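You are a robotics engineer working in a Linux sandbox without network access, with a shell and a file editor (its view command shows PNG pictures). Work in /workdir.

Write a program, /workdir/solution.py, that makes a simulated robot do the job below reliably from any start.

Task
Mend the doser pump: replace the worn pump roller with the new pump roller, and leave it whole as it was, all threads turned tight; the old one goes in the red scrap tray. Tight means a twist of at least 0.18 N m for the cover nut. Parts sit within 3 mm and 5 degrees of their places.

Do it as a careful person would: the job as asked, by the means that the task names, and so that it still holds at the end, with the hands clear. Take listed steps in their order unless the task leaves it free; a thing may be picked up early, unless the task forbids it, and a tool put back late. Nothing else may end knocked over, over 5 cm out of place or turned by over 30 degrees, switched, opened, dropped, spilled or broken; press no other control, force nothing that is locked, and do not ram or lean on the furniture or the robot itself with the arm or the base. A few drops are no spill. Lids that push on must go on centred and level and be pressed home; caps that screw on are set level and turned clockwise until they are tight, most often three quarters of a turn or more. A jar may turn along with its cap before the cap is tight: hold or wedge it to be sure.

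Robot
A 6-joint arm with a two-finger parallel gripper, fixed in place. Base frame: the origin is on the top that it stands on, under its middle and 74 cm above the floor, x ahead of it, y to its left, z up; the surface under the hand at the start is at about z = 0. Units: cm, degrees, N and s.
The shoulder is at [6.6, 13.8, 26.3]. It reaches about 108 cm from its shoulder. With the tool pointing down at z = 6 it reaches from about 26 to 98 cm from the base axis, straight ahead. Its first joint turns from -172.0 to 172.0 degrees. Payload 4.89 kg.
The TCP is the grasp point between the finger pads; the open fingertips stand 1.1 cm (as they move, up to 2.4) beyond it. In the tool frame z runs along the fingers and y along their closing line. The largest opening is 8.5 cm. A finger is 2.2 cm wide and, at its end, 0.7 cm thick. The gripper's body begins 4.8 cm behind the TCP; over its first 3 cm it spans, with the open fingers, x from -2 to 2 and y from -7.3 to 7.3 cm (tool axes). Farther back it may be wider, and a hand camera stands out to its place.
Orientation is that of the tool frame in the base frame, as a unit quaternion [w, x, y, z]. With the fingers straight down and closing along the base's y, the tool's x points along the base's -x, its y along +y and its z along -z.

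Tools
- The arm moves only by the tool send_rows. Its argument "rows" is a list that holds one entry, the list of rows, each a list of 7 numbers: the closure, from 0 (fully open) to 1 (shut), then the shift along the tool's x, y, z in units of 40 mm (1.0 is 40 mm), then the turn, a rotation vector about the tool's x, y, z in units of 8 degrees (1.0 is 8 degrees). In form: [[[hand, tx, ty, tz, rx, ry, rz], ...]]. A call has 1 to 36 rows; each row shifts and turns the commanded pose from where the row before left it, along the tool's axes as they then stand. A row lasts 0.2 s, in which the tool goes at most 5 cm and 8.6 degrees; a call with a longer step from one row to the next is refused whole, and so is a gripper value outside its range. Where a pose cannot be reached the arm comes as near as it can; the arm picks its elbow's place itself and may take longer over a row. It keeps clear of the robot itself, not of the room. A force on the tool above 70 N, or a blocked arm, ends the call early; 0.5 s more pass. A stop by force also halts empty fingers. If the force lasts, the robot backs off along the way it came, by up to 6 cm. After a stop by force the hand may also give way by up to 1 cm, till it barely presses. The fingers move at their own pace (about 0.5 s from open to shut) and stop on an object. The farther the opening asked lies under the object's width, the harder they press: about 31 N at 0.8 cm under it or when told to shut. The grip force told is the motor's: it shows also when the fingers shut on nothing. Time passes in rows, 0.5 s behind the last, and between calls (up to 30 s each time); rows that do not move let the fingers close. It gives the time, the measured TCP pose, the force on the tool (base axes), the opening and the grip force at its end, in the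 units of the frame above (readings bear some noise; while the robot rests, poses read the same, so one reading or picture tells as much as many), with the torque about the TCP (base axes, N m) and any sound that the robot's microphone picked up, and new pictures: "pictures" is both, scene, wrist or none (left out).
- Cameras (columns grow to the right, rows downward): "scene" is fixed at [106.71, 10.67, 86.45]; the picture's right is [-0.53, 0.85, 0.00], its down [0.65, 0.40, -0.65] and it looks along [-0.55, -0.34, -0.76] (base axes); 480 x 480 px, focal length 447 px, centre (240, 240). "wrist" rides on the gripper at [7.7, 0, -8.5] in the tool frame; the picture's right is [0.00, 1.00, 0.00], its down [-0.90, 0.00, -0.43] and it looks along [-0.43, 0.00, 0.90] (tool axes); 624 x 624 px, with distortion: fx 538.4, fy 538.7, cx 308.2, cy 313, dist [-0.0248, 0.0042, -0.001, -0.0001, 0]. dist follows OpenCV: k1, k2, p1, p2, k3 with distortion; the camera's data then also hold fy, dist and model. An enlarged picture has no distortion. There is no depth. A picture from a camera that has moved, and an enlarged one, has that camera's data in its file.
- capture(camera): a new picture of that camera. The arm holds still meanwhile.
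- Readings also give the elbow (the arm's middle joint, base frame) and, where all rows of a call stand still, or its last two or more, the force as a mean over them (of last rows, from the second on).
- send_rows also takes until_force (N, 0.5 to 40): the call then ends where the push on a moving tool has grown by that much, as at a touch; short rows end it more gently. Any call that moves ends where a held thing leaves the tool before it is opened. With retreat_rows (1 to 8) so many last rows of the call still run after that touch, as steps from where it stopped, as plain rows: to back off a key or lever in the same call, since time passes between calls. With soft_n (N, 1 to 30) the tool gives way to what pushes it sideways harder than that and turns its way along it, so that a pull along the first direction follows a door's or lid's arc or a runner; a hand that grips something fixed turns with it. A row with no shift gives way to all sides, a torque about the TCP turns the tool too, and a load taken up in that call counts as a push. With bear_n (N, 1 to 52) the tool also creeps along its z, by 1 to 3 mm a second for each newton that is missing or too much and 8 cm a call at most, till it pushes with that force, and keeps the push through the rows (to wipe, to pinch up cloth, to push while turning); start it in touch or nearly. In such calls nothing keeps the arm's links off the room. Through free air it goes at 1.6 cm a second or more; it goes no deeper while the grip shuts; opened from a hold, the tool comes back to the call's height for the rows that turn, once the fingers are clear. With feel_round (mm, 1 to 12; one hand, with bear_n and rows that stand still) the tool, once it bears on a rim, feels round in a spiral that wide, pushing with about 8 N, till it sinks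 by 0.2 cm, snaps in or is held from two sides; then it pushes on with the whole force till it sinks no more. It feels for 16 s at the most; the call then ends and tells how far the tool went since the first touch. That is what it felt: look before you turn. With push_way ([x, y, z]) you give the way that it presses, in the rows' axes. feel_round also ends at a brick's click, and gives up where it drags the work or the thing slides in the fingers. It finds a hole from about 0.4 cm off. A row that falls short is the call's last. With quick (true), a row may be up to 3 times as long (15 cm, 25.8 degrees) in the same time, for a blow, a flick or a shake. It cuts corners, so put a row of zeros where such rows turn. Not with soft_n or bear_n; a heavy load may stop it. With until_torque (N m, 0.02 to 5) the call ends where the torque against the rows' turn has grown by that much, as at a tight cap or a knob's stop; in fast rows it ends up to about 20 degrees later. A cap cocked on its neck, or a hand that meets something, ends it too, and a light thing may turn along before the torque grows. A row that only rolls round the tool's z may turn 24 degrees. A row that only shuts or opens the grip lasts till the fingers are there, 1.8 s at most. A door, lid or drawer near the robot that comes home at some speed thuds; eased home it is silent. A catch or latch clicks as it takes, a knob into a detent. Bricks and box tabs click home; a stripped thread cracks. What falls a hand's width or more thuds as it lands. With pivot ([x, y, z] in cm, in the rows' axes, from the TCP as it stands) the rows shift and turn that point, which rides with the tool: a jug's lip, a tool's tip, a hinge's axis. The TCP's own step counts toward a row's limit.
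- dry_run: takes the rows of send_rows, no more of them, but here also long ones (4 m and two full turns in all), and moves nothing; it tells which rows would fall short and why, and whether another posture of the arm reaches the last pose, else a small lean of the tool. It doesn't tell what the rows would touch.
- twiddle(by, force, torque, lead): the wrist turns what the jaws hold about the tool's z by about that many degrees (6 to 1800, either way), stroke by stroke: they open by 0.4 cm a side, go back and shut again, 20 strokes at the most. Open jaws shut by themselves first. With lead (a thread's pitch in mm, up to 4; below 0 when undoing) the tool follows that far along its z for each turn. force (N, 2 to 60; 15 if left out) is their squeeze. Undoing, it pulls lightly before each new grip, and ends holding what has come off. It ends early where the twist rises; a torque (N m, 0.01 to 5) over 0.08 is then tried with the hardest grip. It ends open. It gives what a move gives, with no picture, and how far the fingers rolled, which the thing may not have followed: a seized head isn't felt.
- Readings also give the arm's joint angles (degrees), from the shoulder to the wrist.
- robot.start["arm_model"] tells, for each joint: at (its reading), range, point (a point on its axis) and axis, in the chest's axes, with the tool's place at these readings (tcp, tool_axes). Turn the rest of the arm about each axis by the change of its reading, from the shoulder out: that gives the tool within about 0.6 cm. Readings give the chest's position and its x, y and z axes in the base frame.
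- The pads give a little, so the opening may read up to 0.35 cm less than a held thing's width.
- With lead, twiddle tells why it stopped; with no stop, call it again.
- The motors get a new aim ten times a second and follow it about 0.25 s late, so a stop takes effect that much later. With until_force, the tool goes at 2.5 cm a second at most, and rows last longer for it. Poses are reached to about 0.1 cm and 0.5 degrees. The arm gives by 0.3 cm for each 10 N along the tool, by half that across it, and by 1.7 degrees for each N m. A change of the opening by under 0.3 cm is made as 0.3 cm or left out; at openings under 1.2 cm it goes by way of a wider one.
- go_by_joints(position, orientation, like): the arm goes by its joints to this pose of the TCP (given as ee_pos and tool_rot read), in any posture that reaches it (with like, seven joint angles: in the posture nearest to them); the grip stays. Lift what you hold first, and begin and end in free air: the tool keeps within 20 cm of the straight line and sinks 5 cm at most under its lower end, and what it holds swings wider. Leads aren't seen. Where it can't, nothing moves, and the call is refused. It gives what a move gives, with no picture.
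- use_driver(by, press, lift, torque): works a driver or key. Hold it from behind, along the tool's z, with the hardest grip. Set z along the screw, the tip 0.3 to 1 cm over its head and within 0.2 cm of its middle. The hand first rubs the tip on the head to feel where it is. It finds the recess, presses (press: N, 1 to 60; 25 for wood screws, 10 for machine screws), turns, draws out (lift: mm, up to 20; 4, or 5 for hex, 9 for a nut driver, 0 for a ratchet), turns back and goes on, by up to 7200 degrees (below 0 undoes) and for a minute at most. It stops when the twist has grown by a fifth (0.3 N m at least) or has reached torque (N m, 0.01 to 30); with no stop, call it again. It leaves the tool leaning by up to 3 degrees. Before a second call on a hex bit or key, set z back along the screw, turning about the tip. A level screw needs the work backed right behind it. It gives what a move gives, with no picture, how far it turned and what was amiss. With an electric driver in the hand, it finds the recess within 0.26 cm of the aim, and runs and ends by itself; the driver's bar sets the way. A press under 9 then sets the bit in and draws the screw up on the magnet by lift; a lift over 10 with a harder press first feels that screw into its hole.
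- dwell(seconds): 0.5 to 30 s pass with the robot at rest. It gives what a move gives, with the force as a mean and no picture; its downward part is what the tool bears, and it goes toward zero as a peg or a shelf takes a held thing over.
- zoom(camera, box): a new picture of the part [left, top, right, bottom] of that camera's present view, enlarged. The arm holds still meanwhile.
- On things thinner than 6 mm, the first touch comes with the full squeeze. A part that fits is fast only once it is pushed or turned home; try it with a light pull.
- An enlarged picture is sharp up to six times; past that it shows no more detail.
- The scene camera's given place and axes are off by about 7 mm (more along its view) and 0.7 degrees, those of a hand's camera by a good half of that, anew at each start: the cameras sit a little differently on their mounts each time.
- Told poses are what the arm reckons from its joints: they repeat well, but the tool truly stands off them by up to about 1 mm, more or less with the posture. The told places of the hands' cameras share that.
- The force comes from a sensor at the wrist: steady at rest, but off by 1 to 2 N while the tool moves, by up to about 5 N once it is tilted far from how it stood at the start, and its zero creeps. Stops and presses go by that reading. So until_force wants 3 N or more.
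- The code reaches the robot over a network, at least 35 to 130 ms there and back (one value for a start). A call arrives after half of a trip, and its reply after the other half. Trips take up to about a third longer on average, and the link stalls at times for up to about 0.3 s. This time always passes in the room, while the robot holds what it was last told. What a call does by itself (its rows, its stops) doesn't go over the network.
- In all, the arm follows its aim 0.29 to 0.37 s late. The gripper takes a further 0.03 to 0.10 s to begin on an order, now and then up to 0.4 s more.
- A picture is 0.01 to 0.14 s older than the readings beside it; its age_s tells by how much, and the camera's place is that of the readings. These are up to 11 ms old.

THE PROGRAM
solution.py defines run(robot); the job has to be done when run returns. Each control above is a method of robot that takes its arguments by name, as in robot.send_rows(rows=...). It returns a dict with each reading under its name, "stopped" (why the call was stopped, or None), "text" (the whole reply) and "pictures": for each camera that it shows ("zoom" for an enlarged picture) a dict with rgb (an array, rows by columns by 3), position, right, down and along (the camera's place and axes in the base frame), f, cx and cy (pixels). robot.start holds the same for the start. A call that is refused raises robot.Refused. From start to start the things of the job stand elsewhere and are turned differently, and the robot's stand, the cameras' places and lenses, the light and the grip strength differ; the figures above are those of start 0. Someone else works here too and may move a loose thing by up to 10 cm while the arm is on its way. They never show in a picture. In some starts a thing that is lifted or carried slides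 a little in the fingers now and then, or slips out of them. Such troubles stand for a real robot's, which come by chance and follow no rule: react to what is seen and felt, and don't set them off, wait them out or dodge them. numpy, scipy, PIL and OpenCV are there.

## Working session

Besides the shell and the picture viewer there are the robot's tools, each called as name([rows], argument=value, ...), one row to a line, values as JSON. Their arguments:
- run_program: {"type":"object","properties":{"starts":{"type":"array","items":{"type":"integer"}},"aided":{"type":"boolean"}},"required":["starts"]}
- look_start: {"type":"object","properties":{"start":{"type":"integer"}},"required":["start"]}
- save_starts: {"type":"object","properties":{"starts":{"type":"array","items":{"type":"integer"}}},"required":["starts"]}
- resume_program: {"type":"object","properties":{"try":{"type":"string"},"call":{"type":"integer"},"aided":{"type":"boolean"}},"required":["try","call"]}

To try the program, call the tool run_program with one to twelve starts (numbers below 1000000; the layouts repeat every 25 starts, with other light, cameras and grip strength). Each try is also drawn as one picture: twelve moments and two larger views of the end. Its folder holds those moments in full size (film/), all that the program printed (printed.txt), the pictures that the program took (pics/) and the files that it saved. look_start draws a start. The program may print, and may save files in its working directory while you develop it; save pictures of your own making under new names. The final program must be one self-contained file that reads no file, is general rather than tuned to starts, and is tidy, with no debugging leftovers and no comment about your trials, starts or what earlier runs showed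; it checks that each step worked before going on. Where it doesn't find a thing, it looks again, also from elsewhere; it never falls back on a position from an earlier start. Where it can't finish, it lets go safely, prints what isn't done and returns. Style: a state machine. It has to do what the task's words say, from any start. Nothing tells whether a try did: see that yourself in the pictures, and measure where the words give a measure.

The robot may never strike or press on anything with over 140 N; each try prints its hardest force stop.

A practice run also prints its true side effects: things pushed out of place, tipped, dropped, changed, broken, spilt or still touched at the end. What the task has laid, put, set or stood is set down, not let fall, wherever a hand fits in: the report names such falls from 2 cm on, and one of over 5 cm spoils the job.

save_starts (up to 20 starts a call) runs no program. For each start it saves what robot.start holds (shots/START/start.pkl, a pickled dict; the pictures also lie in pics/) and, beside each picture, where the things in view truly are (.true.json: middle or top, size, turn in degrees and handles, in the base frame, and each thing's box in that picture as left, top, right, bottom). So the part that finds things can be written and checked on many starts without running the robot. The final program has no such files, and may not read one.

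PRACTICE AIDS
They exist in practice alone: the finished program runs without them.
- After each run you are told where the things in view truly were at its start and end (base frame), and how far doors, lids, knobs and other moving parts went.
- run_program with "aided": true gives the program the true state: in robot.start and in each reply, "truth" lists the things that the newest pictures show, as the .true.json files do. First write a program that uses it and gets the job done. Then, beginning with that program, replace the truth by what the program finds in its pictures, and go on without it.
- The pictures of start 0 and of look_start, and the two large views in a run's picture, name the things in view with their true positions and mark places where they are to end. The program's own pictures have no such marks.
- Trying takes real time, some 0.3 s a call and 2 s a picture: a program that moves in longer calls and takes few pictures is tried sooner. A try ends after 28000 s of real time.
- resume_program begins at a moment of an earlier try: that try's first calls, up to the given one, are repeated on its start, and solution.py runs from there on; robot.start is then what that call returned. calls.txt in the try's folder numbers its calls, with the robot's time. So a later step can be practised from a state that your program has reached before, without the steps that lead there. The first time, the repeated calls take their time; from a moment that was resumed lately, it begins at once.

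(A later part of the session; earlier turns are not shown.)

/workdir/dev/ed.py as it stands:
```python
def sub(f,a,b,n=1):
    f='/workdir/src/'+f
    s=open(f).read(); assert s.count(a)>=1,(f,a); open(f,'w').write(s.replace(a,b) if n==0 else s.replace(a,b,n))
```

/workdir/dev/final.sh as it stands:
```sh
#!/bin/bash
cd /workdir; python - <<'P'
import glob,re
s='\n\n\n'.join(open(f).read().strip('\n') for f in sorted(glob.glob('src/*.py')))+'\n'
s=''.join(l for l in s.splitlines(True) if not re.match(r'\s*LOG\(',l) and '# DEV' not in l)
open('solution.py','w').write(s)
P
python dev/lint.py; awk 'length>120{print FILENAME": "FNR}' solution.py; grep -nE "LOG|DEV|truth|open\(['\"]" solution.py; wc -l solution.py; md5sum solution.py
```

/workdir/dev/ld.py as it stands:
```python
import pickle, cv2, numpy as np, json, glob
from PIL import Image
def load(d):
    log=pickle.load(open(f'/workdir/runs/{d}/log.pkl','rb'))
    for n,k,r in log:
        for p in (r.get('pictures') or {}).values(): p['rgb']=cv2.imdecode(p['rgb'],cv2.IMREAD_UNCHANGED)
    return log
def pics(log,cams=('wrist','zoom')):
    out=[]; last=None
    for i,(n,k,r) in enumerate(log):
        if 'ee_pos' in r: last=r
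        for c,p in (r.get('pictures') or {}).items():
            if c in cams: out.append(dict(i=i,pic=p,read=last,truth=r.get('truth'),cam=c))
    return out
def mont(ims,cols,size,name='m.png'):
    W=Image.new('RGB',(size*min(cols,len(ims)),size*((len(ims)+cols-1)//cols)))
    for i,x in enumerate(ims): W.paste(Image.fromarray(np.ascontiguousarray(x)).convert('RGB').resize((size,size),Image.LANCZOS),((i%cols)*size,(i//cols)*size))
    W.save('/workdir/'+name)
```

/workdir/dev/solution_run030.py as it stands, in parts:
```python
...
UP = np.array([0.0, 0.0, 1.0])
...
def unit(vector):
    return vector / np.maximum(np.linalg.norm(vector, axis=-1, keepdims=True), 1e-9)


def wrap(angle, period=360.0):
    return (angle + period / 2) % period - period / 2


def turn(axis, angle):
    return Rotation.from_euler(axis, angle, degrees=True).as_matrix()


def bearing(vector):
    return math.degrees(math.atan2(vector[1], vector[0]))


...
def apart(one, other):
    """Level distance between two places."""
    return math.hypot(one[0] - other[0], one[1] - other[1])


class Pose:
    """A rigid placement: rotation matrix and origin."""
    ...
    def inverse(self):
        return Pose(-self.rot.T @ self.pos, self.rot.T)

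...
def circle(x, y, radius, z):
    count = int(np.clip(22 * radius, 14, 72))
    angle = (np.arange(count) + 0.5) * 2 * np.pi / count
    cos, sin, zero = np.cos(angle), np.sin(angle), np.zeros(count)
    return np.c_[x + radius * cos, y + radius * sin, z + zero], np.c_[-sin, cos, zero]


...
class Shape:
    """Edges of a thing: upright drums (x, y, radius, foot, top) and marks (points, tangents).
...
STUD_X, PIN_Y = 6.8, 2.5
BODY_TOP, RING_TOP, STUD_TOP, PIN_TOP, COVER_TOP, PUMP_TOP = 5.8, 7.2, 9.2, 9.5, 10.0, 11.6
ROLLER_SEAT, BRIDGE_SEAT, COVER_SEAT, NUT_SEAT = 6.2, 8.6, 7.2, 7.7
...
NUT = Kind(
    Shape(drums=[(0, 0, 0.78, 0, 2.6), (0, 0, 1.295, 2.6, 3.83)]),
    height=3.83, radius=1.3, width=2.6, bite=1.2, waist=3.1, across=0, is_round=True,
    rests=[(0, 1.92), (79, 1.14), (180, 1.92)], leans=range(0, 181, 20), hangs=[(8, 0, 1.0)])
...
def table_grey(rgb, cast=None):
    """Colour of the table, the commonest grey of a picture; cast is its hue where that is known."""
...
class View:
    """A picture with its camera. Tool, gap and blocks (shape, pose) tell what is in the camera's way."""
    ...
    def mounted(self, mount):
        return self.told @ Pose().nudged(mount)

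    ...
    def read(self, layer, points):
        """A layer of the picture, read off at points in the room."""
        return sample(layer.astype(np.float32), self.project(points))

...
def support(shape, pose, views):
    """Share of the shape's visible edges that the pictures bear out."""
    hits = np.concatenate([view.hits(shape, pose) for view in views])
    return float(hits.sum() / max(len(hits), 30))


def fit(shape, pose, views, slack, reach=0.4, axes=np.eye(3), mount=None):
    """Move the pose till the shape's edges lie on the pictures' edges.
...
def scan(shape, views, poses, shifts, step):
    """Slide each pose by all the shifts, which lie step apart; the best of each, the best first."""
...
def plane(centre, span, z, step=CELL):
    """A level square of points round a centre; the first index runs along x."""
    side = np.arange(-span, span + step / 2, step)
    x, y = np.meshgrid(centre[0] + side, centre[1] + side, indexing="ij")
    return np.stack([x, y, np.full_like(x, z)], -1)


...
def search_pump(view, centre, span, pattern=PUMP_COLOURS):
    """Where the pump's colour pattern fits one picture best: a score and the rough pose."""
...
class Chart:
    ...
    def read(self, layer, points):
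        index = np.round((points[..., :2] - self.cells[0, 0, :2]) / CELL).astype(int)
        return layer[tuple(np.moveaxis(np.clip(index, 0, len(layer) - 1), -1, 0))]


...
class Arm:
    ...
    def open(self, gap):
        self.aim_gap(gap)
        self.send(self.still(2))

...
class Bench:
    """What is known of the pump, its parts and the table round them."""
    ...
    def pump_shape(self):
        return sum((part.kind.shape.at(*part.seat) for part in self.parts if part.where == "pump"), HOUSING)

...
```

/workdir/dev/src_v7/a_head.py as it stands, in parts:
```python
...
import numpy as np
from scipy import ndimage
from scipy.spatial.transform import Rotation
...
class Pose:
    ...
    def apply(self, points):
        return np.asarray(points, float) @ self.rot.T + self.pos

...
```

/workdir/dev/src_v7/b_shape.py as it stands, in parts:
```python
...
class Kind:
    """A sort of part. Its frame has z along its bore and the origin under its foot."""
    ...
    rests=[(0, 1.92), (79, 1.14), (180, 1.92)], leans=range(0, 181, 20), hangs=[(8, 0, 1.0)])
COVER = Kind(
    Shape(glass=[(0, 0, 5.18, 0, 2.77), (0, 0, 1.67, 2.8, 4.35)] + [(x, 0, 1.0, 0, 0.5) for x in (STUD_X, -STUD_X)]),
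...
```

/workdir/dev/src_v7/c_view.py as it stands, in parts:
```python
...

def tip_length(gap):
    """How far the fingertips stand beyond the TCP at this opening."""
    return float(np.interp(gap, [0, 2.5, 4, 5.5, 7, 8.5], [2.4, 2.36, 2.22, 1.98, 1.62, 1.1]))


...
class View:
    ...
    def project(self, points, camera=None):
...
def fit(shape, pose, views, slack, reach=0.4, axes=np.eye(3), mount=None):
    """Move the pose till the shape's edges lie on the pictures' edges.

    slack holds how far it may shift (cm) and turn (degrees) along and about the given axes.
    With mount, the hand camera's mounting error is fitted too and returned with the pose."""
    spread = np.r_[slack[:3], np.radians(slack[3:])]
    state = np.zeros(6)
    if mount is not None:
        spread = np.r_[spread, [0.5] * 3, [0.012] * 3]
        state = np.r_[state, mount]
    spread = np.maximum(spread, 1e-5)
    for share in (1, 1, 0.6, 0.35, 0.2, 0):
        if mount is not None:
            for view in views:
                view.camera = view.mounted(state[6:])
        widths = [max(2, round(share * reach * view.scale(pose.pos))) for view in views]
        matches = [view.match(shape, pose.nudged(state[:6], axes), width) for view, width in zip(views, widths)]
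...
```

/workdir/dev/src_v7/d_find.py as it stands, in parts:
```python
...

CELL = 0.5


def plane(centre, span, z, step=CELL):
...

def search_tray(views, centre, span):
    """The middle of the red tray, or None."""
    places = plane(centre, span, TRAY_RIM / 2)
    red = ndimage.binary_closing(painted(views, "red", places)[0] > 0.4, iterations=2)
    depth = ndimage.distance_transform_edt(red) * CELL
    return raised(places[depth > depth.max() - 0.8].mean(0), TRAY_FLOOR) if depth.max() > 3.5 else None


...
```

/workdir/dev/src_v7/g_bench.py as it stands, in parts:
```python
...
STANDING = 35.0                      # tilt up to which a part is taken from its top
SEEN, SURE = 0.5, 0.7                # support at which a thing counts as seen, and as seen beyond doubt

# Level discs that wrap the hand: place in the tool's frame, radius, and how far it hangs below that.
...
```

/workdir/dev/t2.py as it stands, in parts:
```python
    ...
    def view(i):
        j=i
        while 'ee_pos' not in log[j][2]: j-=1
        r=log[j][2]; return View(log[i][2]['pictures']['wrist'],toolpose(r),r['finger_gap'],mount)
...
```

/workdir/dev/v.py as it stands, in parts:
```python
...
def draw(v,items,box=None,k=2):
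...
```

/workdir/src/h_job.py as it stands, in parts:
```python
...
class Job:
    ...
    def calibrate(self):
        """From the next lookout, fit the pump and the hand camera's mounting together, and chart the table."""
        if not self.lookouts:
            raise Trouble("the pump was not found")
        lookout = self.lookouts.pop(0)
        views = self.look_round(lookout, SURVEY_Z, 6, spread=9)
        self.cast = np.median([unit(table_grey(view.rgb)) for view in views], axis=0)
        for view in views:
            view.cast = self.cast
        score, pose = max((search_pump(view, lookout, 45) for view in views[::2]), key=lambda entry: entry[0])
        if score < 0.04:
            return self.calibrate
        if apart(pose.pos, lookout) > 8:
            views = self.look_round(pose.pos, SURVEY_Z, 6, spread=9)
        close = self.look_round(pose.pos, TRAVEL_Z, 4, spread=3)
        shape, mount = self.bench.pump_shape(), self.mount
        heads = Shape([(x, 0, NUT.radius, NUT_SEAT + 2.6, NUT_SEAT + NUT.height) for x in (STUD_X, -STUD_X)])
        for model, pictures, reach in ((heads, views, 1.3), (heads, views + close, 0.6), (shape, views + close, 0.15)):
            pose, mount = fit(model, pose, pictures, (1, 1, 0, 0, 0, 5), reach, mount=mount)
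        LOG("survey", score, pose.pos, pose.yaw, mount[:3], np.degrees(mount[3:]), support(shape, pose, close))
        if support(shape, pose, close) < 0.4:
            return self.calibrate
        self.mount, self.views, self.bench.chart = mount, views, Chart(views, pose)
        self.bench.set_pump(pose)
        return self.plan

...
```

View /workdir/m.png

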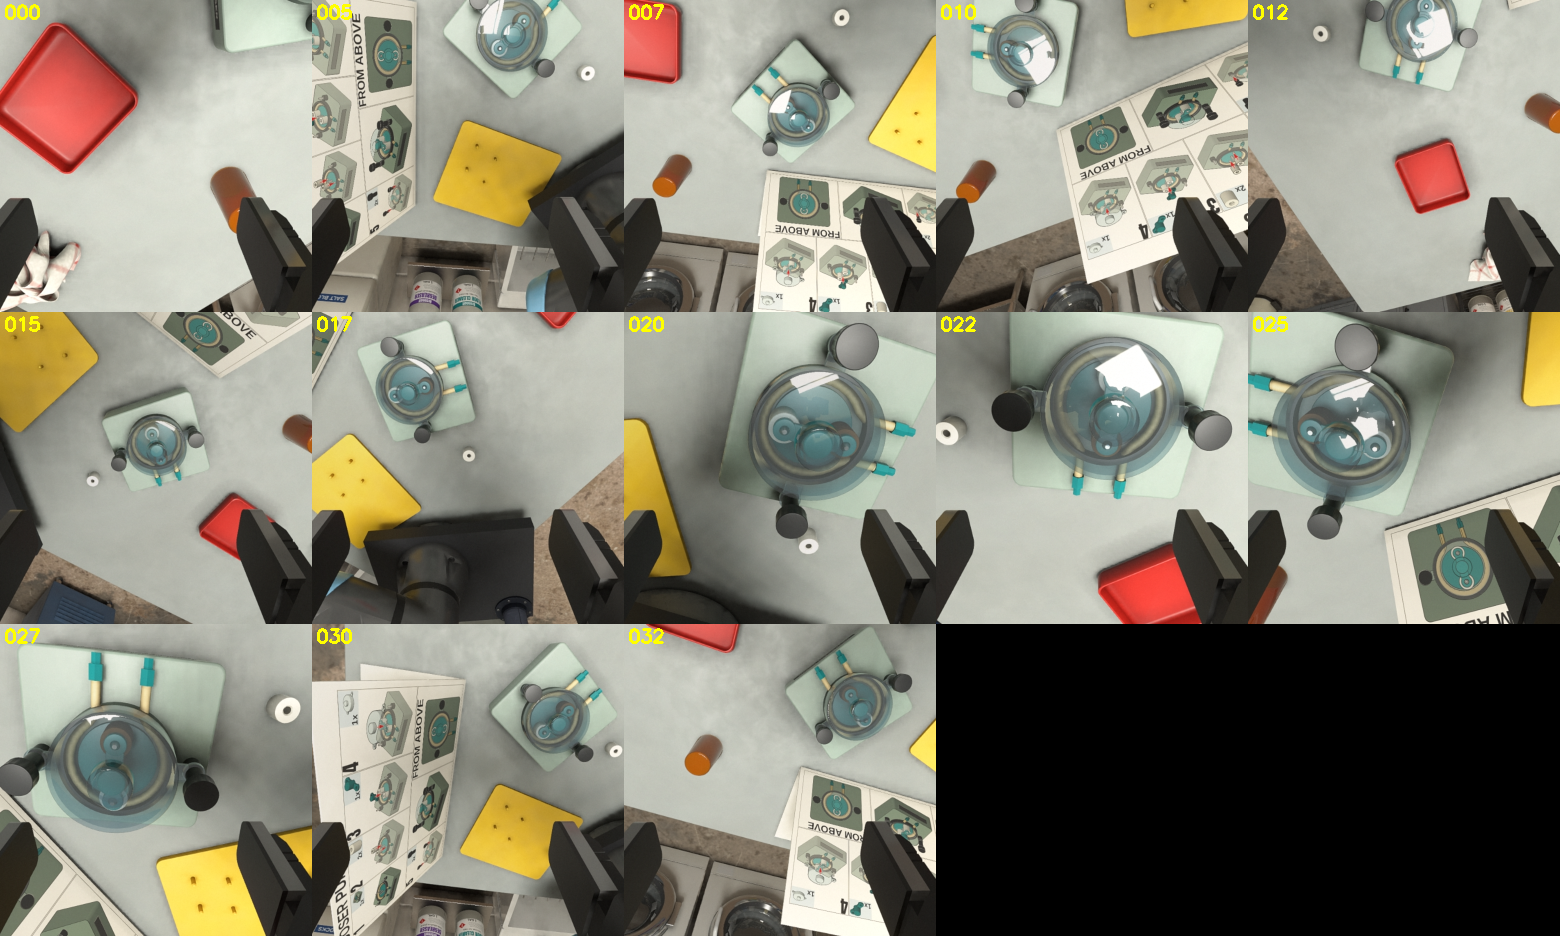

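```bash
cd /workdir && cat dev/v.py | head -70; grep -h " survey " runs/02[589]_start*/trace.txt | grep -v -- "--" | awk '{print $3, $NF}' | tr '\n' ';'; cat runs/030_start8445/pics/020_wrist.json
```

```text
import sys,glob; sys.path.insert(0,'/workdir/dev')
from ld import *
for f in sorted(glob.glob('/workdir/src/*.py')): exec(compile(open(f).read(),f,'exec'))
LOG=print
np.set_printoptions(precision=3,suppress=True,linewidth=160)
def toolpose(r):
    q=r['tool_rot']; return Pose(r['ee_pos'],Rotation.from_quat([q[1],q[2],q[3],q[0]]).as_matrix())
def mkview(p,mount=np.zeros(6)):
    if p['cam']=='scene': return View(p['pic'])
    return View(p['pic'],toolpose(p['read']),p['read']['finger_gap'],mount)
def truepump(tr):
    g=lambda n:[t for t in tr if t['name']==n]
    pts=[t['centre'][:2] for t in g('cover nut')+g('pump cover')+g('rotor bridge')+g('worn pump roller')+[t for t in g('pump roller') if t['centre'][2]>5]]
    return Pose([*np.mean(pts,0),0],turn('z',g('doser pump')[0]['yaw']))
def draw(v,items,box=None,k=2):
    im=cv2.resize(v.rgb.astype(np.uint8),None,fx=k,fy=k,interpolation=cv2.INTER_CUBIC)
    for shape,pose in items:
        _,px,_=v.edges(shape,pose)
        for u in px: cv2.circle(im,tuple(np.round(((u+0.5)*k-0.5)*16).astype(int)),16,(255,0,255),-1,cv2.LINE_AA,4)
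    if box is not None:
        c=(v.project(np.array(box[0],float))*k).astype(int); h=int(box[1]*k*v.scale(np.array(box[0],float)))
        im=np.pad(im,((2*h,2*h),(2*h,2*h),(0,0)))[c[1]+h:c[1]+3*h,c[0]+h:c[0]+3*h]
    return im
def oldview(d,n,mount):
    p=json.load(open(f'/workdir/runs/{d}/pics/{n}.json')); p['rgb']=np.array(Image.open(f'/workdir/runs/{d}/pics/{n}.png').convert('RGB')); return View(p,mount=mount)
0.17 0.70;0.29 0.61;0.18 0.69;0.29 0.64;0.15 0.70;0.17 0.66;0.21 0.68;0.24 0.64;0.24 0.60;0.35 0.69;0.14 0.62;0.28 0.67;0.26 0.70;0.24 0.61;0.24 0.67;0.18 0.74;0.21 0.66;0.36 0.65;0.30 0.68;0.38 0.63;0.16 0.69;0.24 0.67;0.36 0.68;0.20 0.70;0.18 0.65;0.23 0.65;0.22 0.68;0.22 0.71;0.24 0.63;0.15 0.66;0.23 0.65;0.32 0.60;0.30 0.69;0.26 0.69;0.15 0.71;0.29 0.66;{"position": [48.45, 4.72, 29.43], "right": [0.4263, -0.9046, 0.001], "down": [-0.8155, -0.3839, 0.433], "along": [-0.3914, -0.1853, -0.9014], "f": 538.4, "cx": 308.2, "cy": 313.0, "fy": 538.7, "dist": [-0.0248, 0.0042, -0.001, -0.0001, 0], "model": "radial", "age_s": 0.119}
```

```bash
cd /workdir && cat > dev/cal.py <<'P'
exec(open('/workdir/dev/v.py').read())
def picview(d,n):
    p=json.load(open(f'/workdir/runs/{d}/pics/{n:03d}_wrist.json')); p['rgb']=np.array(Image.open(f'/workdir/runs/{d}/pics/{n:03d}_wrist.png').convert('RGB'))
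    cam=View(p).told; ax=Rotation.from_matrix(np.column_stack([(0,1,0),(-.9,0,-.43),(-.43,0,.9)])).as_matrix()
    return View(p,cam@Pose((7.7,0,-8.5),ax).inverse(),8.5)
def picnums(d): return [int(f.split('/')[-1][:3]) for f in sorted(glob.glob(f'/workdir/runs/{d}/pics/*_wrist.png'))][1:]
P
cat > /tmp/a.py <<'P'
exec(open('/workdir/dev/cal.py').read())
for d,true,sets in (('030_start8445',((43.2,-1.9),10),[(0,6)]),('030_start10666',((34.6,-11.7),-66),[(0,6)])):
    ns=picnums(d)
    for n in ns[:48]:
        v=picview(d,n); print(n,v.tool.pos.round(0),end=' | ')
    print()
    for a,c in sets:
        views=[picview(d,n) for n in ns[a:a+6]]; close=[picview(d,n) for n in ns[c:c+4]]
        cast=np.median([unit(table_grey(v.rgb)) for v in views],axis=0)
        for v in views+close: v.cast=cast
        look=np.mean([v.tool.pos for v in views],0)
        for v in views:
            s,p=search_pump(v,look,45); print('  rough',round(s,3),p and (p.pos,round(p.yaw)))
        score,pose=max((search_pump(v,look,45) for v in views[::2]),key=lambda e:e[0])
        shape,mount=Bench().pump_shape(),np.zeros(6)
        heads = Shape([(x, 0, NUT.radius, NUT_SEAT + 2.6, NUT_SEAT + NUT.height) for x in (STUD_X, -STUD_X)])
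        print('true',true)
        for model, pictures, reach in ((heads, views, 1.3), (heads, views + close, 0.6), (shape, views + close, 0.15)):
            pose, mount = fit(model, pose, pictures, (1, 1, 0, 0, 0, 5), reach, mount=mount)
            print(pose.pos,round(pose.yaw,1),mount[:3],np.degrees(mount[3:]),support(model,pose,pictures))
        print(support(shape,pose,close))
        if d.endswith('8445'): mont([draw(v,[(shape,pose)],(pose.pos+8*UP,11)) for v in views[1::2]+close],4,390)
P
python /tmp/a.py
```

```text
5 [43.  8. 45.] | 7 [ 43. -10.  45.] | 10 [43.  8. 45.] | 12 [ 43. -10.  45.] | 15 [43.  8. 45.] | 17 [ 43. -10.  45.] | 20 [41.  1. 21.] | 22 [41. -4. 21.] | 25 [42.  2. 21.] | 27 [41. -4. 21.] | 30 [55.  9. 45.] | 32 [55. -9. 45.] | 35 [55.  9. 45.] | 37 [55. -9. 45.] | 40 [55.  9. 45.] | 42 [55. -9. 45.] | 45 [42.  8. 45.] | 47 [ 42. -10.  45.] | 50 [42.  8. 45.] | 52 [ 42. -10.  45.] | 55 [42.  8. 45.] | 57 [ 42. -10.  45.] | 60 [42.  2. 21.] | 62 [42. -4. 21.] | 65 [42.  2. 21.] | 67 [42. -4. 21.] | 70 [ 45. -32.  45.] | 72 [ 33. -45.  45.] | 75 [ 45. -32.  45.] | 77 [ 33. -45.  45.] | 80 [ 45. -32.  45.] | 82 [ 32. -45.  45.] | 85 [43.  6. 45.] | 87 [ 42. -12.  45.] | 89 [43.  6. 45.] | 92 [ 42. -12.  45.] | 94 [43.  6. 45.] | 96 [ 42. -12.  45.] | 99 [43. -0. 21.] | 101 [42. -6. 21.] | 104 [43. -0. 21.] | 106 [42. -6. 21.] | 109 [40. 39. 45.] | 111 [50. 24. 45.] | 113 [40. 39. 45.] | 116 [50. 24. 45.] | 118 [40. 39. 45.] | 120 [50. 24. 45.] | 
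  rough 0.024 (array([43.978, -1.425,  0.   ]), 12)
  rough 0.244 (array([42.978, -3.425,  0.   ]), 12)
  rough 0.074 (array([41.978, -3.425,  0.   ]), 16)
  rough 0.109 (array([40.978, -1.925,  0.   ]), 16)
  rough 0.27 (array([41.478, -1.425,  0.   ]), 16)
  rough 0.278 (array([43.478, -1.425,  0.   ]), 12)
true ((43.2, -1.9), 10)
[41.286 -1.209 -0.   ] 13.5 [-0.063  0.07  -0.833] [-0.285 -0.655  0.202] 0.273411655436962
[41.257 -1.08  -0.   ] 14.5 [-0.202 -0.239 -0.978] [-0.794 -0.551  0.594] 0.24489900795694114
[41.249 -1.073 -0.   ] 14.1 [-0.173 -0.174 -0.969] [-0.664 -0.612  0.672] 0.20493636692687117
0.15097858335794795
5 [38. -4. 45.] | 7 [ 32. -21.  45.] | 10 [38. -4. 45.] | 12 [ 32. -21.  45.] | 15 [38. -4. 45.] | 17 [ 32. -21.  45.] | 20 [ 36. -10.  21.] | 23 [ 34. -16.  21.] | 25 [ 36. -10.  21.] | 28 [ 34. -16.  21.] | 31 [55.  9. 45.] | 33 [55. -9. 45.] | 36 [55.  9. 45.] | 38 [55. -9. 45.] | 41 [55.  9. 45.] | 43 [55. -9. 45.] | 46 [38. -5. 45.] | 48 [ 32. -22.  45.] | 51 [38. -5. 45.] | 54 [ 32. -22.  45.] | 56 [38. -5. 45.] | 59 [ 32. -22.  45.] | 61 [ 36. -11.  21.] | 64 [ 34. -16.  21.] | 66 [ 36. -11.  21.] | 69 [ 34. -16.  21.] | 71 [ 45. -33.  45.] | 74 [ 33. -45.  45.] | 76 [ 45. -33.  45.] | 79 [ 33. -45.  45.] | 81 [ 45. -33.  45.] | 84 [ 33. -45.  45.] | 86 [38. -4. 45.] | 89 [ 33. -21.  45.] | 91 [38. -4. 45.] | 93 [ 33. -21.  45.] | 96 [39. -4. 45.] | 98 [ 33. -21.  45.] | 101 [37. -9. 21.] | 103 [ 35. -15.  21.] | 106 [37. -9. 21.] | 108 [ 35. -15.  21.] | 111 [ 37. -18.  17.] | 162 [ 54. -40.  14.] | 165 [ 54. -40.  10.] | 172 [ 54. -40.   8.] | 176 [32. -6. 17.] | 226 [ 46. -36.  14.] | 
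  rough 0.279 (array([ 33.417, -11.695,   0.   ]), -60)
  rough 0.217 (array([ 34.417, -12.695,   0.   ]), -68)
  rough 0.146 (array([ 34.917, -11.695,   0.   ]), -64)
  rough 0.097 (array([ 35.417, -11.695,   0.   ]), -68)
  rough 0.001 (array([36.917, -6.695,  0.   ]), -28)
  rough 0.356 (array([ 33.917, -11.695,   0.   ]), -68)
true ((34.6, -11.7), -66)
[ 33.513 -12.071   0.   ] -56.1 [-0.116 -0.096  0.55 ] [ 0.336 -0.681  2.024] 0.2802184533329201
[ 33.478 -12.207   0.   ] -55.4 [-0.15  -0.167  0.512] [ 0.521 -0.512  0.192] 0.27015237972143114
[ 33.506 -12.189   0.   ] -55.5 [-0.093 -0.21   0.617] [ 0.497 -0.638  0.282] 0.22242598049170778
0.17813539456071226
```

View /workdir/m.png

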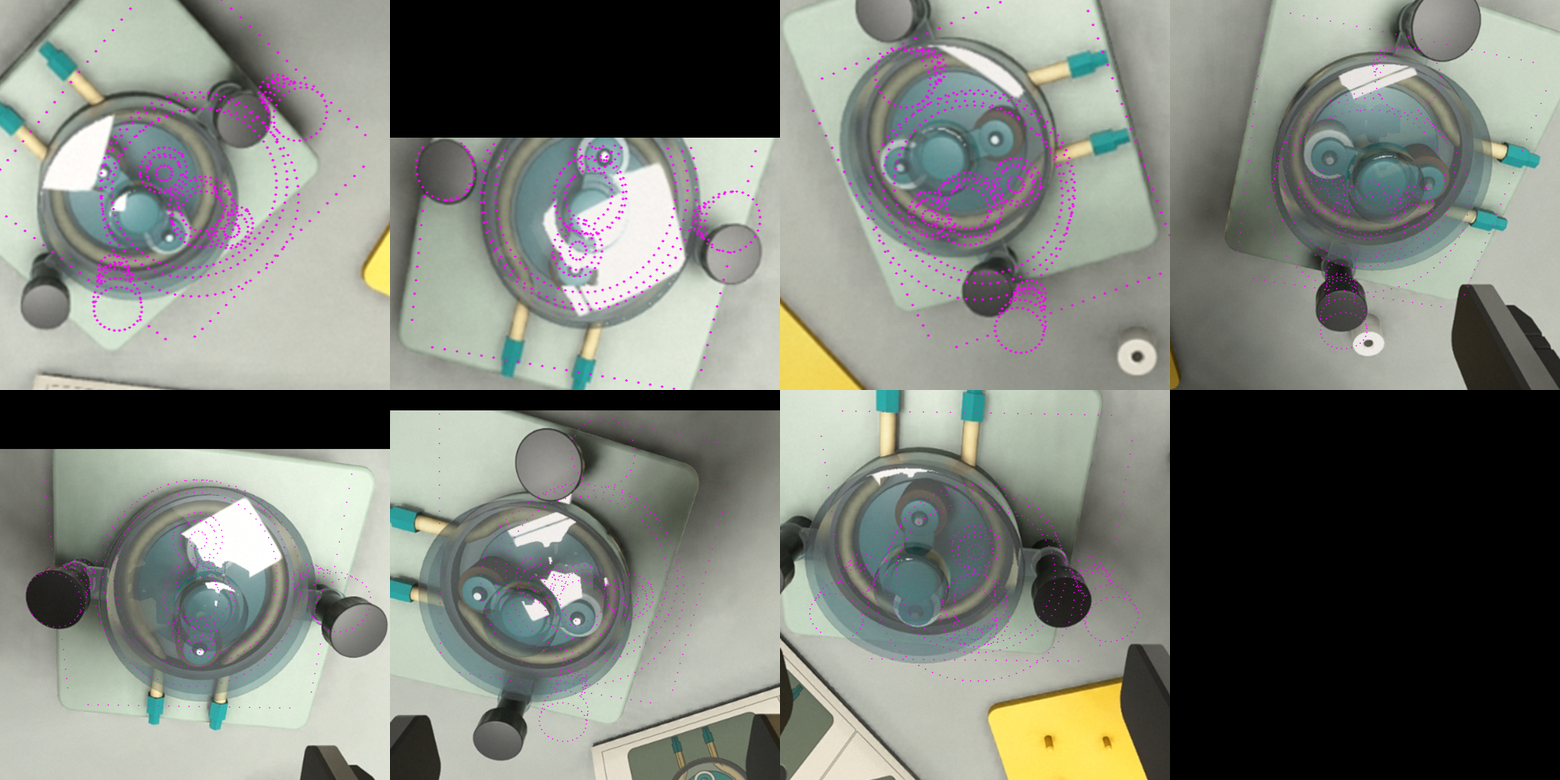

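```bash
cd /workdir && nproc && cat > dev/caltest.py <<'P'
exec(open('/workdir/dev/cal.py').read())
import os,time,zlib
from multiprocessing import Pool
cv2.setNumThreads(1)
def sets(d):
    out,hi,lo=[],[],[]
    for n in picnums(d)[:60]:
        z=json.load(open(f'/workdir/runs/{d}/pics/{n:03d}_wrist.json'))['position'][2]
        if z>50:
            hi.append(n)
        elif 28<z<31 and len(hi)>=6:
            lo.append(n)
            if len(lo)==4: out.append((d,hi[-6:],lo)); hi,lo=[],[]
        else: break
    return out
HEADS = Shape([(x, 0, NUT.radius, NUT_SEAT + 2.6, NUT_SEAT + NUT.height) for x in (STUD_X, -STUD_X)])
def chain(pose,views,close):
    shape,mount=Bench().pump_shape(),np.zeros(6)
    for model, pictures, reach in ((HEADS, views, 1.3), (HEADS, views + close, 0.6), (shape, views + close, 0.15)):
        pose, mount = fit(model, pose, pictures, (1, 1, 0, 0, 0, 5), reach, mount=mount)
    return support(shape,pose,close),pose,mount
def meanpose(ps,w=None):
    return Pose(np.average([p.pos for p in ps],axis=0,weights=w),turn('z',bearing(np.average([p.rot[:,0] for p in ps],axis=0,weights=w))))
def prepare(d,hi,lo,stress):
    views=[picview(d,n) for n in hi]; close=[picview(d,n) for n in lo]
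    rng=np.random.default_rng(zlib.crc32(f'{d}{hi}{stress}'.encode()))
    extra=np.r_[rng.normal(0,0.3,3),np.radians(rng.normal(0,0.35,3))]*(stress>0)
    cast=np.median([unit(table_grey(v.rgb)) for v in views],axis=0)
    for v in views+close: v.cast=cast; v.told=v.mounted(extra); v.camera=v.told
    return views,close,np.mean([v.tool.pos for v in views],0)
def job(a):
    views,close,look=prepare(*a); shape=Bench().pump_shape()
    rs=[search_pump(v,look,45) for v in views]
    old=max(rs[::2],key=lambda e:e[0])[1]; best=max(rs,key=lambda e:e[0])[1]
    near=[(s,p) for s,p in rs if p and apart(p.pos,best.pos)<5 and abs(wrap(p.yaw-best.yaw))<25]
    mean=meanpose([p for s,p in near],[s for s,p in near])
    t=time.time()
    turns=[mean@Pose(rot=turn('z',a)) for a in range(-12,13,2)]
    per=[scan(shape,[v],turns,plane((0,0),3,0,0.25).reshape(-1,3),0.25)[0] for v in views]
    med=Pose(np.median([p.pos for p in per],axis=0),turn('z',mean.yaw+np.median([wrap(p.yaw-mean.yaw) for p in per])))
    t=time.time()-t
    joint=scan(shape,views,turns,plane((0,0),3,0,0.5).reshape(-1,3),0.5)[0]
    res=[chain(p,views,close) for p in (old,mean,med,joint)]
    s,true,mount=max(res,key=lambda e:e[0])
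    return a,[r[0] for r in res],[(apart(p.pos,true.pos),abs(wrap(p.yaw-true.yaw))) for p in (old,mean,med,joint)],mount,t
if __name__=='__main__':
    ds=[os.path.basename(d) for d in sorted(glob.glob('/workdir/runs/0[23]*_start*')) if int(os.path.basename(d)[:3])>=25]
    cases=[(*c,s) for d in ds for c in sets(d) for s in (0,1)]
    print(len(cases))
    with Pool(os.cpu_count()) as p: out=p.map(job,cases,1)
    pickle.dump(out,open('/tmp/cal.pkl','wb'))
    for s in (0,1):
        o=[x for x in out if x[0][3]==s]; S=np.array([x[1] for x in o]); E=np.array([x[2] for x in o])
        print('stress',s,len(o),'fails old/mean/med/joint',(S<S.max(1,keepdims=True).clip(0.55)-0.08).sum(0),'best min',S.max(1).min())
        print(' err mean',E.mean(0).T,'\n max',E.max(0).T)
    for x in out:
        if min(x[1])<0.5: print(x[0][0],x[0][3],np.round(x[1],2),np.round(x[3][:3],2),np.degrees(x[3][3:]).round(1))
    print('t',np.mean([x[4] for x in out]))
P
OMP_NUM_THREADS=1 OPENBLAS_NUM_THREADS=1 timeout 3000 python dev/caltest.py
```

```text
2
130
Still running in the background as job /tmp/bash_jobs.1000/e51c0a1f0284 (pid 9216).
```

```bash
cat /tmp/bash_jobs.1000/e51c0a1f0284/stdout /tmp/bash_jobs.1000/e51c0a1f0284/stderr
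```

```text
2
130
stress 0 65 fails old/mean/med/joint [4 2 0 1] best min 0.5956925319085429
 err mean [[0.629 0.298 0.129 0.264]
 [2.175 1.408 0.623 2.322]] 
 max [[ 2.2    0.725  0.312  0.82 ]
 [ 6.312  4.443  1.639 12.126]]
stress 1 65 fails old/mean/med/joint [14  1  0 11] best min 0.5948480478772242
 err mean [[0.772 0.355 0.17  0.433]
 [2.158 1.496 0.65  2.553]] 
 max [[ 2.2    0.762  0.439  1.407]
 [ 8.212  4.142  2.018 15.572]]
025_start100 1 [0.25 0.7  0.7  0.18] [0.48 0.23 0.05] [-0.2  0.7  0.5]
025_start105 1 [0.15 0.66 0.66 0.17] [0.24 0.97 0.95] [-0.2 -0.1  0.1]
026_start12 1 [0.69 0.69 0.69 0.27] [-0.75  0.37  0.74] [ 0.1 -0.4  0.6]
026_start14 1 [0.15 0.64 0.64 0.24] [ 0.24 -0.86  0.95] [ 0.4 -1.  -0.3]
026_start15 1 [0.65 0.65 0.65 0.13] [-0.53 -0.55 -0.02] [-0.4 -1.   0.9]
028_start219 1 [0.16 0.64 0.64 0.64] [-0.3  -0.25 -0.05] [-0.2 -1.2  1. ]
029_start308 1 [0.26 0.69 0.69 0.17] [ 0.72  1.32 -0.61] [ 0.1 -0.   0.3]
030_start10666 0 [0.18 0.69 0.69 0.69] [-0.27 -0.34 -0.23] [ 0.2 -0.3 -0.1]
030_start10666 1 [0.21 0.69 0.69 0.69] [ 0.09 -0.1  -0.69] [ 0.4 -0.6 -0.2]
030_start10666 1 [0.31 0.66 0.66 0.22] [-0.32 -0.74 -0.  ] [ 0.1 -0.5 -0.4]
030_start10666 1 [0.26 0.68 0.68 0.18] [-0.79 -0.06 -0.18] [ 0.3 -0.5  0.6]
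030_start4024 1 [0.38 0.7  0.7  0.7 ] [ 0.28  0.25 -0.82] [ 0.6 -0.2  0.3]
030_start5111 1 [0.24 0.65 0.65 0.13] [ 0.12 -0.87 -0.29] [ 0.3 -0.5 -0.4]
030_start6237 1 [0.14 0.63 0.63 0.63] [ 0.28 -0.79  0.3 ] [-0.2  0.7 -0.8]
030_start8445 0 [0.15 0.19 0.69 0.17] [0.7  0.37 0.67] [-0.1  0.2  0.3]
030_start8445 1 [0.18 0.69 0.69 0.16] [0.9  0.5  0.38] [-0.  -0.2  0.2]
030_start8445 0 [0.18 0.69 0.69 0.69] [0.69 0.38 0.67] [-0.1  0.2  0.3]
030_start8445 1 [0.17 0.17 0.69 0.17] [1.05 0.76 0.32] [-0.   0.   0.4]
030_start8445 0 [0.17 0.17 0.69 0.69] [0.67 0.38 0.67] [-0.1  0.2  0.3]
030_start8445 1 [0.16 0.69 0.69 0.69] [ 0.54 -0.14  0.44] [-0.2  0.3  0.8]
t 0.9707060795563918
```

```bash
cd /workdir && python - <<'P'
import sys
sys.path.insert(0,'dev')
from ed import sub
sub('d_find.py','''def search_tray(views, centre, span):''','''def fit_mounting(shape, rough, far, close):
    """Fit the closed pump and the hand camera's mounting error together: support, pose and mount.

    The pictures disagree until that error is known, so each is first searched on its own."""
    turns = [rough @ Pose(rot=turn("z", angle)) for angle in range(-16, 17, 2)]
    sightings = [scan(shape, [view], turns, plane((0, 0), 4, 0, 0.25).reshape(-1, 3), 0.25)[0] for view in far]
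    x, y, spin = np.median([(*seen.pos[:2], wrap(seen.yaw - rough.yaw)) for seen in sightings], axis=0)
    for first_reach in (1.3, 2.0, 0.8):
        pose, mount = Pose((x, y, 0), turn("z", rough.yaw + spin)), np.zeros(6)
        for model, views, reach in ((NUT_HEADS, far, first_reach), (NUT_HEADS, far + close, 0.6),
                                    (shape, far + close, 0.15)):
            pose, mount = fit(model, pose, views, (1, 1, 0, 0, 0, 5), reach, mount=mount)
        score = support(shape, pose, close)
        if score > SEEN:
            break
    return score, pose, mount


def search_tray(views, centre, span):''')
sub('d_find.py','''CELL = 0.5
''','''CELL = 0.5
SEEN, SURE = 0.5, 0.7  # support at which a thing counts as seen, and as seen beyond doubt
''')
sub('g_bench.py','''SEEN, SURE = 0.5, 0.7                # support at which a thing counts as seen, and as seen beyond doubt
''','')
sub('b_shape.py','''COVER = Kind(''','''NUT_HEADS = Shape([(x, 0, NUT.radius, NUT_SEAT + 2.6, NUT_SEAT + NUT.height) for x in (STUD_X, -STUD_X)])
COVER = Kind(''')
sub('h_job.py','''        score, pose = max((search_pump(view, lookout, 45) for view in views[::2]), key=lambda entry: entry[0])
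''','''        score, pose = max((search_pump(view, lookout, 45) for view in views), key=lambda entry: entry[0])
''')
sub('h_job.py','''        shape, mount = self.bench.pump_shape(), self.mount
        heads = Shape([(x, 0, NUT.radius, NUT_SEAT + 2.6, NUT_SEAT + NUT.height) for x in (STUD_X, -STUD_X)])
        for model, pictures, reach in ((heads, views, 1.3), (heads, views + close, 0.6), (shape, views + close, 0.15)):
            pose, mount = fit(model, pose, pictures, (1, 1, 0, 0, 0, 5), reach, mount=mount)
        LOG("survey", score, pose.pos, pose.yaw, mount[:3], np.degrees(mount[3:]), support(shape, pose, close))
        if support(shape, pose, close) < 0.4:
            return self.calibrate
''','''        score, pose, mount = fit_mounting(self.bench.pump_shape(), pose, views, close)
        LOG("survey", 0.0, pose.pos, pose.yaw, mount[:3], np.degrees(mount[3:]), score)
        if score < 0.4:
            print("Setback: the pump was not seen clearly.")
            return self.calibrate
''')
P
cat > dev/caltest2.py <<'P'
src=open('/workdir/dev/caltest.py').read().split('def job(a)')[0].replace("*(stress>0)","*(0,1,1.8)[stress]"); exec(src)
def job(a):
    views,close,look=prepare(*a); shape=Bench().pump_shape()
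    rough=max((search_pump(v,look,45) for v in views),key=lambda e:e[0])
    t=time.time(); s,pose,mount=fit_mounting(shape,rough[1],views,close)
    return a,s,pose.pos,pose.yaw,mount,time.time()-t,rough[0]
if __name__=='__main__':
    ds=[os.path.basename(d) for d in sorted(glob.glob('/workdir/runs/0[23]*_start*')) if int(os.path.basename(d)[:3])>=25]
    cases=[(*c,s) for d in ds for c in sets(d) for s in (0,2)]
    with Pool(os.cpu_count()) as p: out=p.map(job,cases,1)
    pickle.dump(out,open('/tmp/cal2.pkl','wb'))
    for s in (0,2):
        S=np.array([x[1] for x in out if x[0][3]==s]); print(s,len(S),np.sort(S)[:8])
    M=np.array([x[4] for x in out if x[0][3]==0]); print('mount sd',M[:,:3].std(0),np.degrees(M[:,3:]).std(0),'max',abs(M[:,:3]).max(0))
    d=np.array([(apart(a[2],b[2]),abs(wrap(a[3]-b[3]))) for a,b in zip(out[::2],out[1::2])]); print('pose change under stress',np.sort(d,0)[-5:].T)
    print('t',np.mean([x[5] for x in out]),'rough min',min(x[6] for x in out))
P
OMP_NUM_THREADS=1 OPENBLAS_NUM_THREADS=1 timeout 570 python dev/caltest2.py
```

```text
0 65 [0.595 0.596 0.607 0.613 0.625 0.629 0.631 0.632]
2 65 [0.123 0.126 0.13  0.132 0.137 0.137 0.153 0.156]
mount sd [0.282 0.275 0.55 ] [0.214 0.233 0.29 ] max [0.698 0.941 1.231]
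pose change under stress [[1.001 1.028 1.046 1.094 1.256]
 [4.069 4.42  4.788 5.119 6.356]]
t 2.81120838201963 rough min 0.21680827
```

```bash
cd /workdir && python - <<'P'
import re
s=open('src/d_find.py').read()
a=s.index('def fit_mounting('); b=s.index('def search_tray(')
s=s[:a]+'''def guess_mounting(shape, rough, views):
    """Search each picture for the pump on its own; the pose and camera mounting error that make them agree."""
    turns = [rough @ Pose(rot=turn("z", angle)) for angle in range(-16, 17, 2)]
    sightings = [scan(shape, [view], turns, plane((0, 0), 4.5, 0, 0.25).reshape(-1, 3), 0.25)[0] for view in views]
    marks = circle(0, 0, STUD_X, COVER_TOP)[0][::18]

    def placed(values):
        return Pose((*values[:2], 0), turn("z", rough.yaw + values[2]))

    def misses(values):
        pixels = [view.project(placed(values).apply(marks), view.mounted(values[3:] * MOUNT_SPREAD))
                  - view.project(seen.apply(marks)) for view, seen in zip(views, sightings)]
        return np.r_[np.ravel(pixels) / 3, values[3:]]

    values = np.r_[np.median([(*seen.pos[:2], wrap(seen.yaw - rough.yaw)) for seen in sightings], 0), np.zeros(6)]
    for loss in ("soft_l1", "cauchy"):
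        values = optimize.least_squares(misses, values, loss=loss).x
    return placed(values), values[3:] * MOUNT_SPREAD


def fit_mounting(shape, rough, far, close):
    """Fit the closed pump and the hand camera's mounting error together: support, pose and mount."""
    guess = guess_mounting(shape, rough, far)
    for wide in (0.6, 1.3, 2.0):
        pose, mount = guess
        for model, views, reach in ((NUT_HEADS, far, wide), (NUT_HEADS, far + close, 0.6), (shape, far + close, 0.15)):
            pose, mount = fit(model, pose, views, (1, 1, 0, 0, 0, 5), reach, mount=mount)
        score = support(shape, pose, close)
        if score > SEEN:
            break
    return score, pose, mount


'''+s[b:]
open('src/d_find.py','w').write(s)
import sys
sys.path.insert(0,'dev')
from ed import sub
sub('a_head.py','from scipy import ndimage','from scipy import ndimage, optimize')
sub('c_view.py','''spread = np.r_[spread, [0.5] * 3, [0.012] * 3]''','''spread = np.r_[spread, MOUNT_SPREAD]''')
sub('c_view.py','''def tip_length(gap):''','''MOUNT_SPREAD = np.array([0.5] * 3 + [0.012] * 3)  # how far the hand camera may sit off its told place: cm, radians


def tip_length(gap):''')
P
OMP_NUM_THREADS=1 OPENBLAS_NUM_THREADS=1 timeout 575 python dev/caltest2.py
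```

```text
0 65 [0.595 0.596 0.608 0.614 0.625 0.63  0.631 0.632]
2 65 [0.594 0.596 0.608 0.615 0.624 0.628 0.631 0.632]
mount sd [0.282 0.275 0.55 ] [0.214 0.233 0.29 ] max [0.698 0.94  1.231]
pose change under stress [[0.    0.    0.    0.    0.   ]
 [0.007 0.007 0.008 0.008 0.012]]
t 2.8056329030257006 rough min 0.21680827
```

```bash
cd /workdir && for d in runs/030_start*; do echo $d $(grep -c dry_run $d/calls.txt) $(grep -c capture $d/calls.txt); done; awk '{printf "%s ", substr($4,1,1)}' runs/030_start13908/calls.txt | tr -d ' ' | fold -w 130; echo; grep -n -B3 -A14 "sites" runs/029_start308/trace.txt | cut -c1-140
```

```text
runs/030_start10666 7 100
runs/030_start11772 5 68
runs/030_start12804 5 68
runs/030_start13908 8 74
runs/030_start15039 5 68
runs/030_start16150 5 68
runs/030_start4024 5 68
runs/030_start5111 7 71
runs/030_start6237 8 83
runs/030_start7318 9 85
runs/030_start8445 0 49
runs/030_start9553 5 68
scscscscscscscscscscscsscsssssssssssssssssssssssssssssssssssssssssssscscsssssscscsssssssssssssssssssssssssssssssssssssssssssssssss
ssssssssssssssssssssssssssssssscscsssssscscssssscscsssssscscssssscscsssssscscscscssssscscscscscsssssscscscdscssssdssssssssssssssss
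scscdscssssscscssssssscscscdscssssscscssssscscscdscscscdscssssscscssssscscscdscssssscscsssssssssssssssssssssssssssssssssssssssssss
ssstssscscscdscssssscscssssssssssssssssssssssssssssssssssssssssssssssssssssssssssssssssssssssssssssssssstssscscscs
103- 207 -- lift
104- 208 -- carry
105- 208 -- stand_up
106: 208 sites [[43.20 [61.55 -59.54 0.00] 285] [48.39 [50.55 -51.54 0.00] 315]]
107- 214 touch down False True [-0.02 -0.02 -0.26] [0.20 0.30 0.80]
108- 218 took 2.32 [0.00 -0.02 0.01] [-0.40 0.60 1.90]
109- 222 touch down False True [-0.42 0.45 0.03] [0.40 0.20 2.30]
110- 225 retry new roller had to be stood up
111- 225 -- examine
112- 229 examine 0.81 [0.07 -0.21 -0.05] 0.00
113- 229 -- approach
114- 232 approach 0.80 [-0.02 -0.01 0.02] 0.00
115- 232 -- ?
116- 235 took 2.48 [0.01 0.10 0.04] [-0.40 0.20 0.80]
117- 235 -- lift
118- 236 -- carry
119- 236 -- seat
120- 240 held [0.73 0.73 0.71 0.72 0.57] [-0.03 0.01 0.03] [0.02 -0.25 0.00]
```

```bash
cd /workdir && bash dev/final.sh && python -c "import solution" && cp -r src dev/src_v8
```

```text
undefined in move {'stride'}
attributes set, never read: set()
1716 solution.py
5166e58c920dd2844a8c06e2e5b629d9  solution.py
```

run_program(starts=[8445,10666], aided=false)

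```text
start 8445: the program ran to its end; ended at 925 s after 419 calls; force stops 0; side effects: none; picture: runs/031_start8445/film.png
truly, at the start (base frame, cm): doser pump middle [43.3, -2.9, 4.8], turned 10.0 degrees; pump roller middle [28.3, -10.0, 1.2], turned 39.0 degrees; pump roller middle [42.7, 0.5, 7.4], turned 10.0 degrees; rotor bridge middle [43.2, -1.9, 9.7], turned 10.0 degrees; pump cover middle [43.2, -1.9, 9.4], turned 10.0 degrees; cover nut middle [36.5, -3.1, 9.6], turned 10.0 degrees; cover nut middle [49.9, -0.8, 9.6], turned 10.0 degrees; worn pump roller middle [43.6, -4.4, 7.4], turned 10.0 degrees; doser scrap tray top [59.2, -27.9, 0.4], turned -45.0 degrees; red scrap tray middle [59.2, -27.9, 1.5], turned -45.0 degrees; amber cup middle [71.8, -5.3, 4.6], turned 131.0 degrees
truly, at the end (base frame, cm): doser pump middle [43.2, -2.8, 4.8], turned 9.0 degrees; pump roller middle [43.5, -4.2, 7.4], turned 77.0 degrees; pump roller middle [42.7, 0.7, 7.4], turned 9.0 degrees; rotor bridge middle [43.1, -1.8, 9.7], turned 9.0 degrees; pump cover middle [43.1, -1.8, 9.4], turned 9.0 degrees; cover nut middle [36.3, -2.8, 9.6], turned -29.0 degrees; cover nut middle [49.8, -0.7, 9.6], turned 83.0 degrees; worn pump roller middle [59.1, -27.9, 1.6], turned 165.0 degrees; doser scrap tray top [59.2, -27.9, 0.4], turned -45.0 degrees; doser pump leaflet middle [47.9, 28.2, 13.3], turned -44.0 degrees; amber cup middle [71.8, -5.3, 4.6], turned 131.0 degrees; yellow parts board middle [20.1, 16.7, 1.1], turned -60.0 degrees
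Setback: the new roller is not square in the fingers and has to be taken afresh.
The pump is mended.

start 10666: the program ran to its end; ended at 898 s after 398 calls; force stops 0; side effects: none; picture: runs/031_start10666/film.png
truly, at the start (base frame, cm): doser pump middle [33.7, -12.1, 4.8], turned -66.0 degrees; pump roller middle [42.1, 5.0, 1.2], turned 174.0 degrees; pump roller middle [36.9, -10.7, 7.4], turned -66.0 degrees; rotor bridge middle [34.6, -11.7, 9.7], turned -66.0 degrees; pump cover middle [34.6, -11.7, 9.4], turned -66.0 degrees; cover nut middle [31.9, -5.5, 9.6], turned -66.0 degrees; cover nut middle [37.4, -17.9, 9.6], turned -66.0 degrees; worn pump roller middle [32.4, -12.7, 7.4], turned -66.0 degrees; doser scrap tray top [58.8, -24.4, 0.4], turned -28.0 degrees; doser pump leaflet middle [45.6, 29.5, 13.3], turned -38.0 degrees; amber cup middle [71.8, -5.3, 4.6], turned 131.0 degrees; yellow parts board middle [23.1, 16.0, 1.1], turned -44.0 degrees
truly, at the end (base frame, cm): doser pump middle [33.5, -12.0, 4.8], turned -65.0 degrees; pump roller middle [32.1, -12.7, 7.4], turned 109.0 degrees; pump roller middle [36.6, -10.5, 7.4], turned -64.0 degrees; rotor bridge middle [34.4, -11.6, 9.7], turned -65.0 degrees; pump cover middle [34.5, -11.6, 9.4], turned -65.0 degrees; cover nut middle [31.5, -5.5, 9.6], turned 13.0 degrees; cover nut middle [37.3, -17.7, 9.6], turned 8.0 degrees; worn pump roller middle [58.7, -24.4, 1.6], turned 105.0 degrees; doser scrap tray top [58.8, -24.4, 0.4], turned -28.0 degrees; red scrap tray middle [58.8, -24.4, 1.5], turned -28.0 degrees
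The pump is mended.
```

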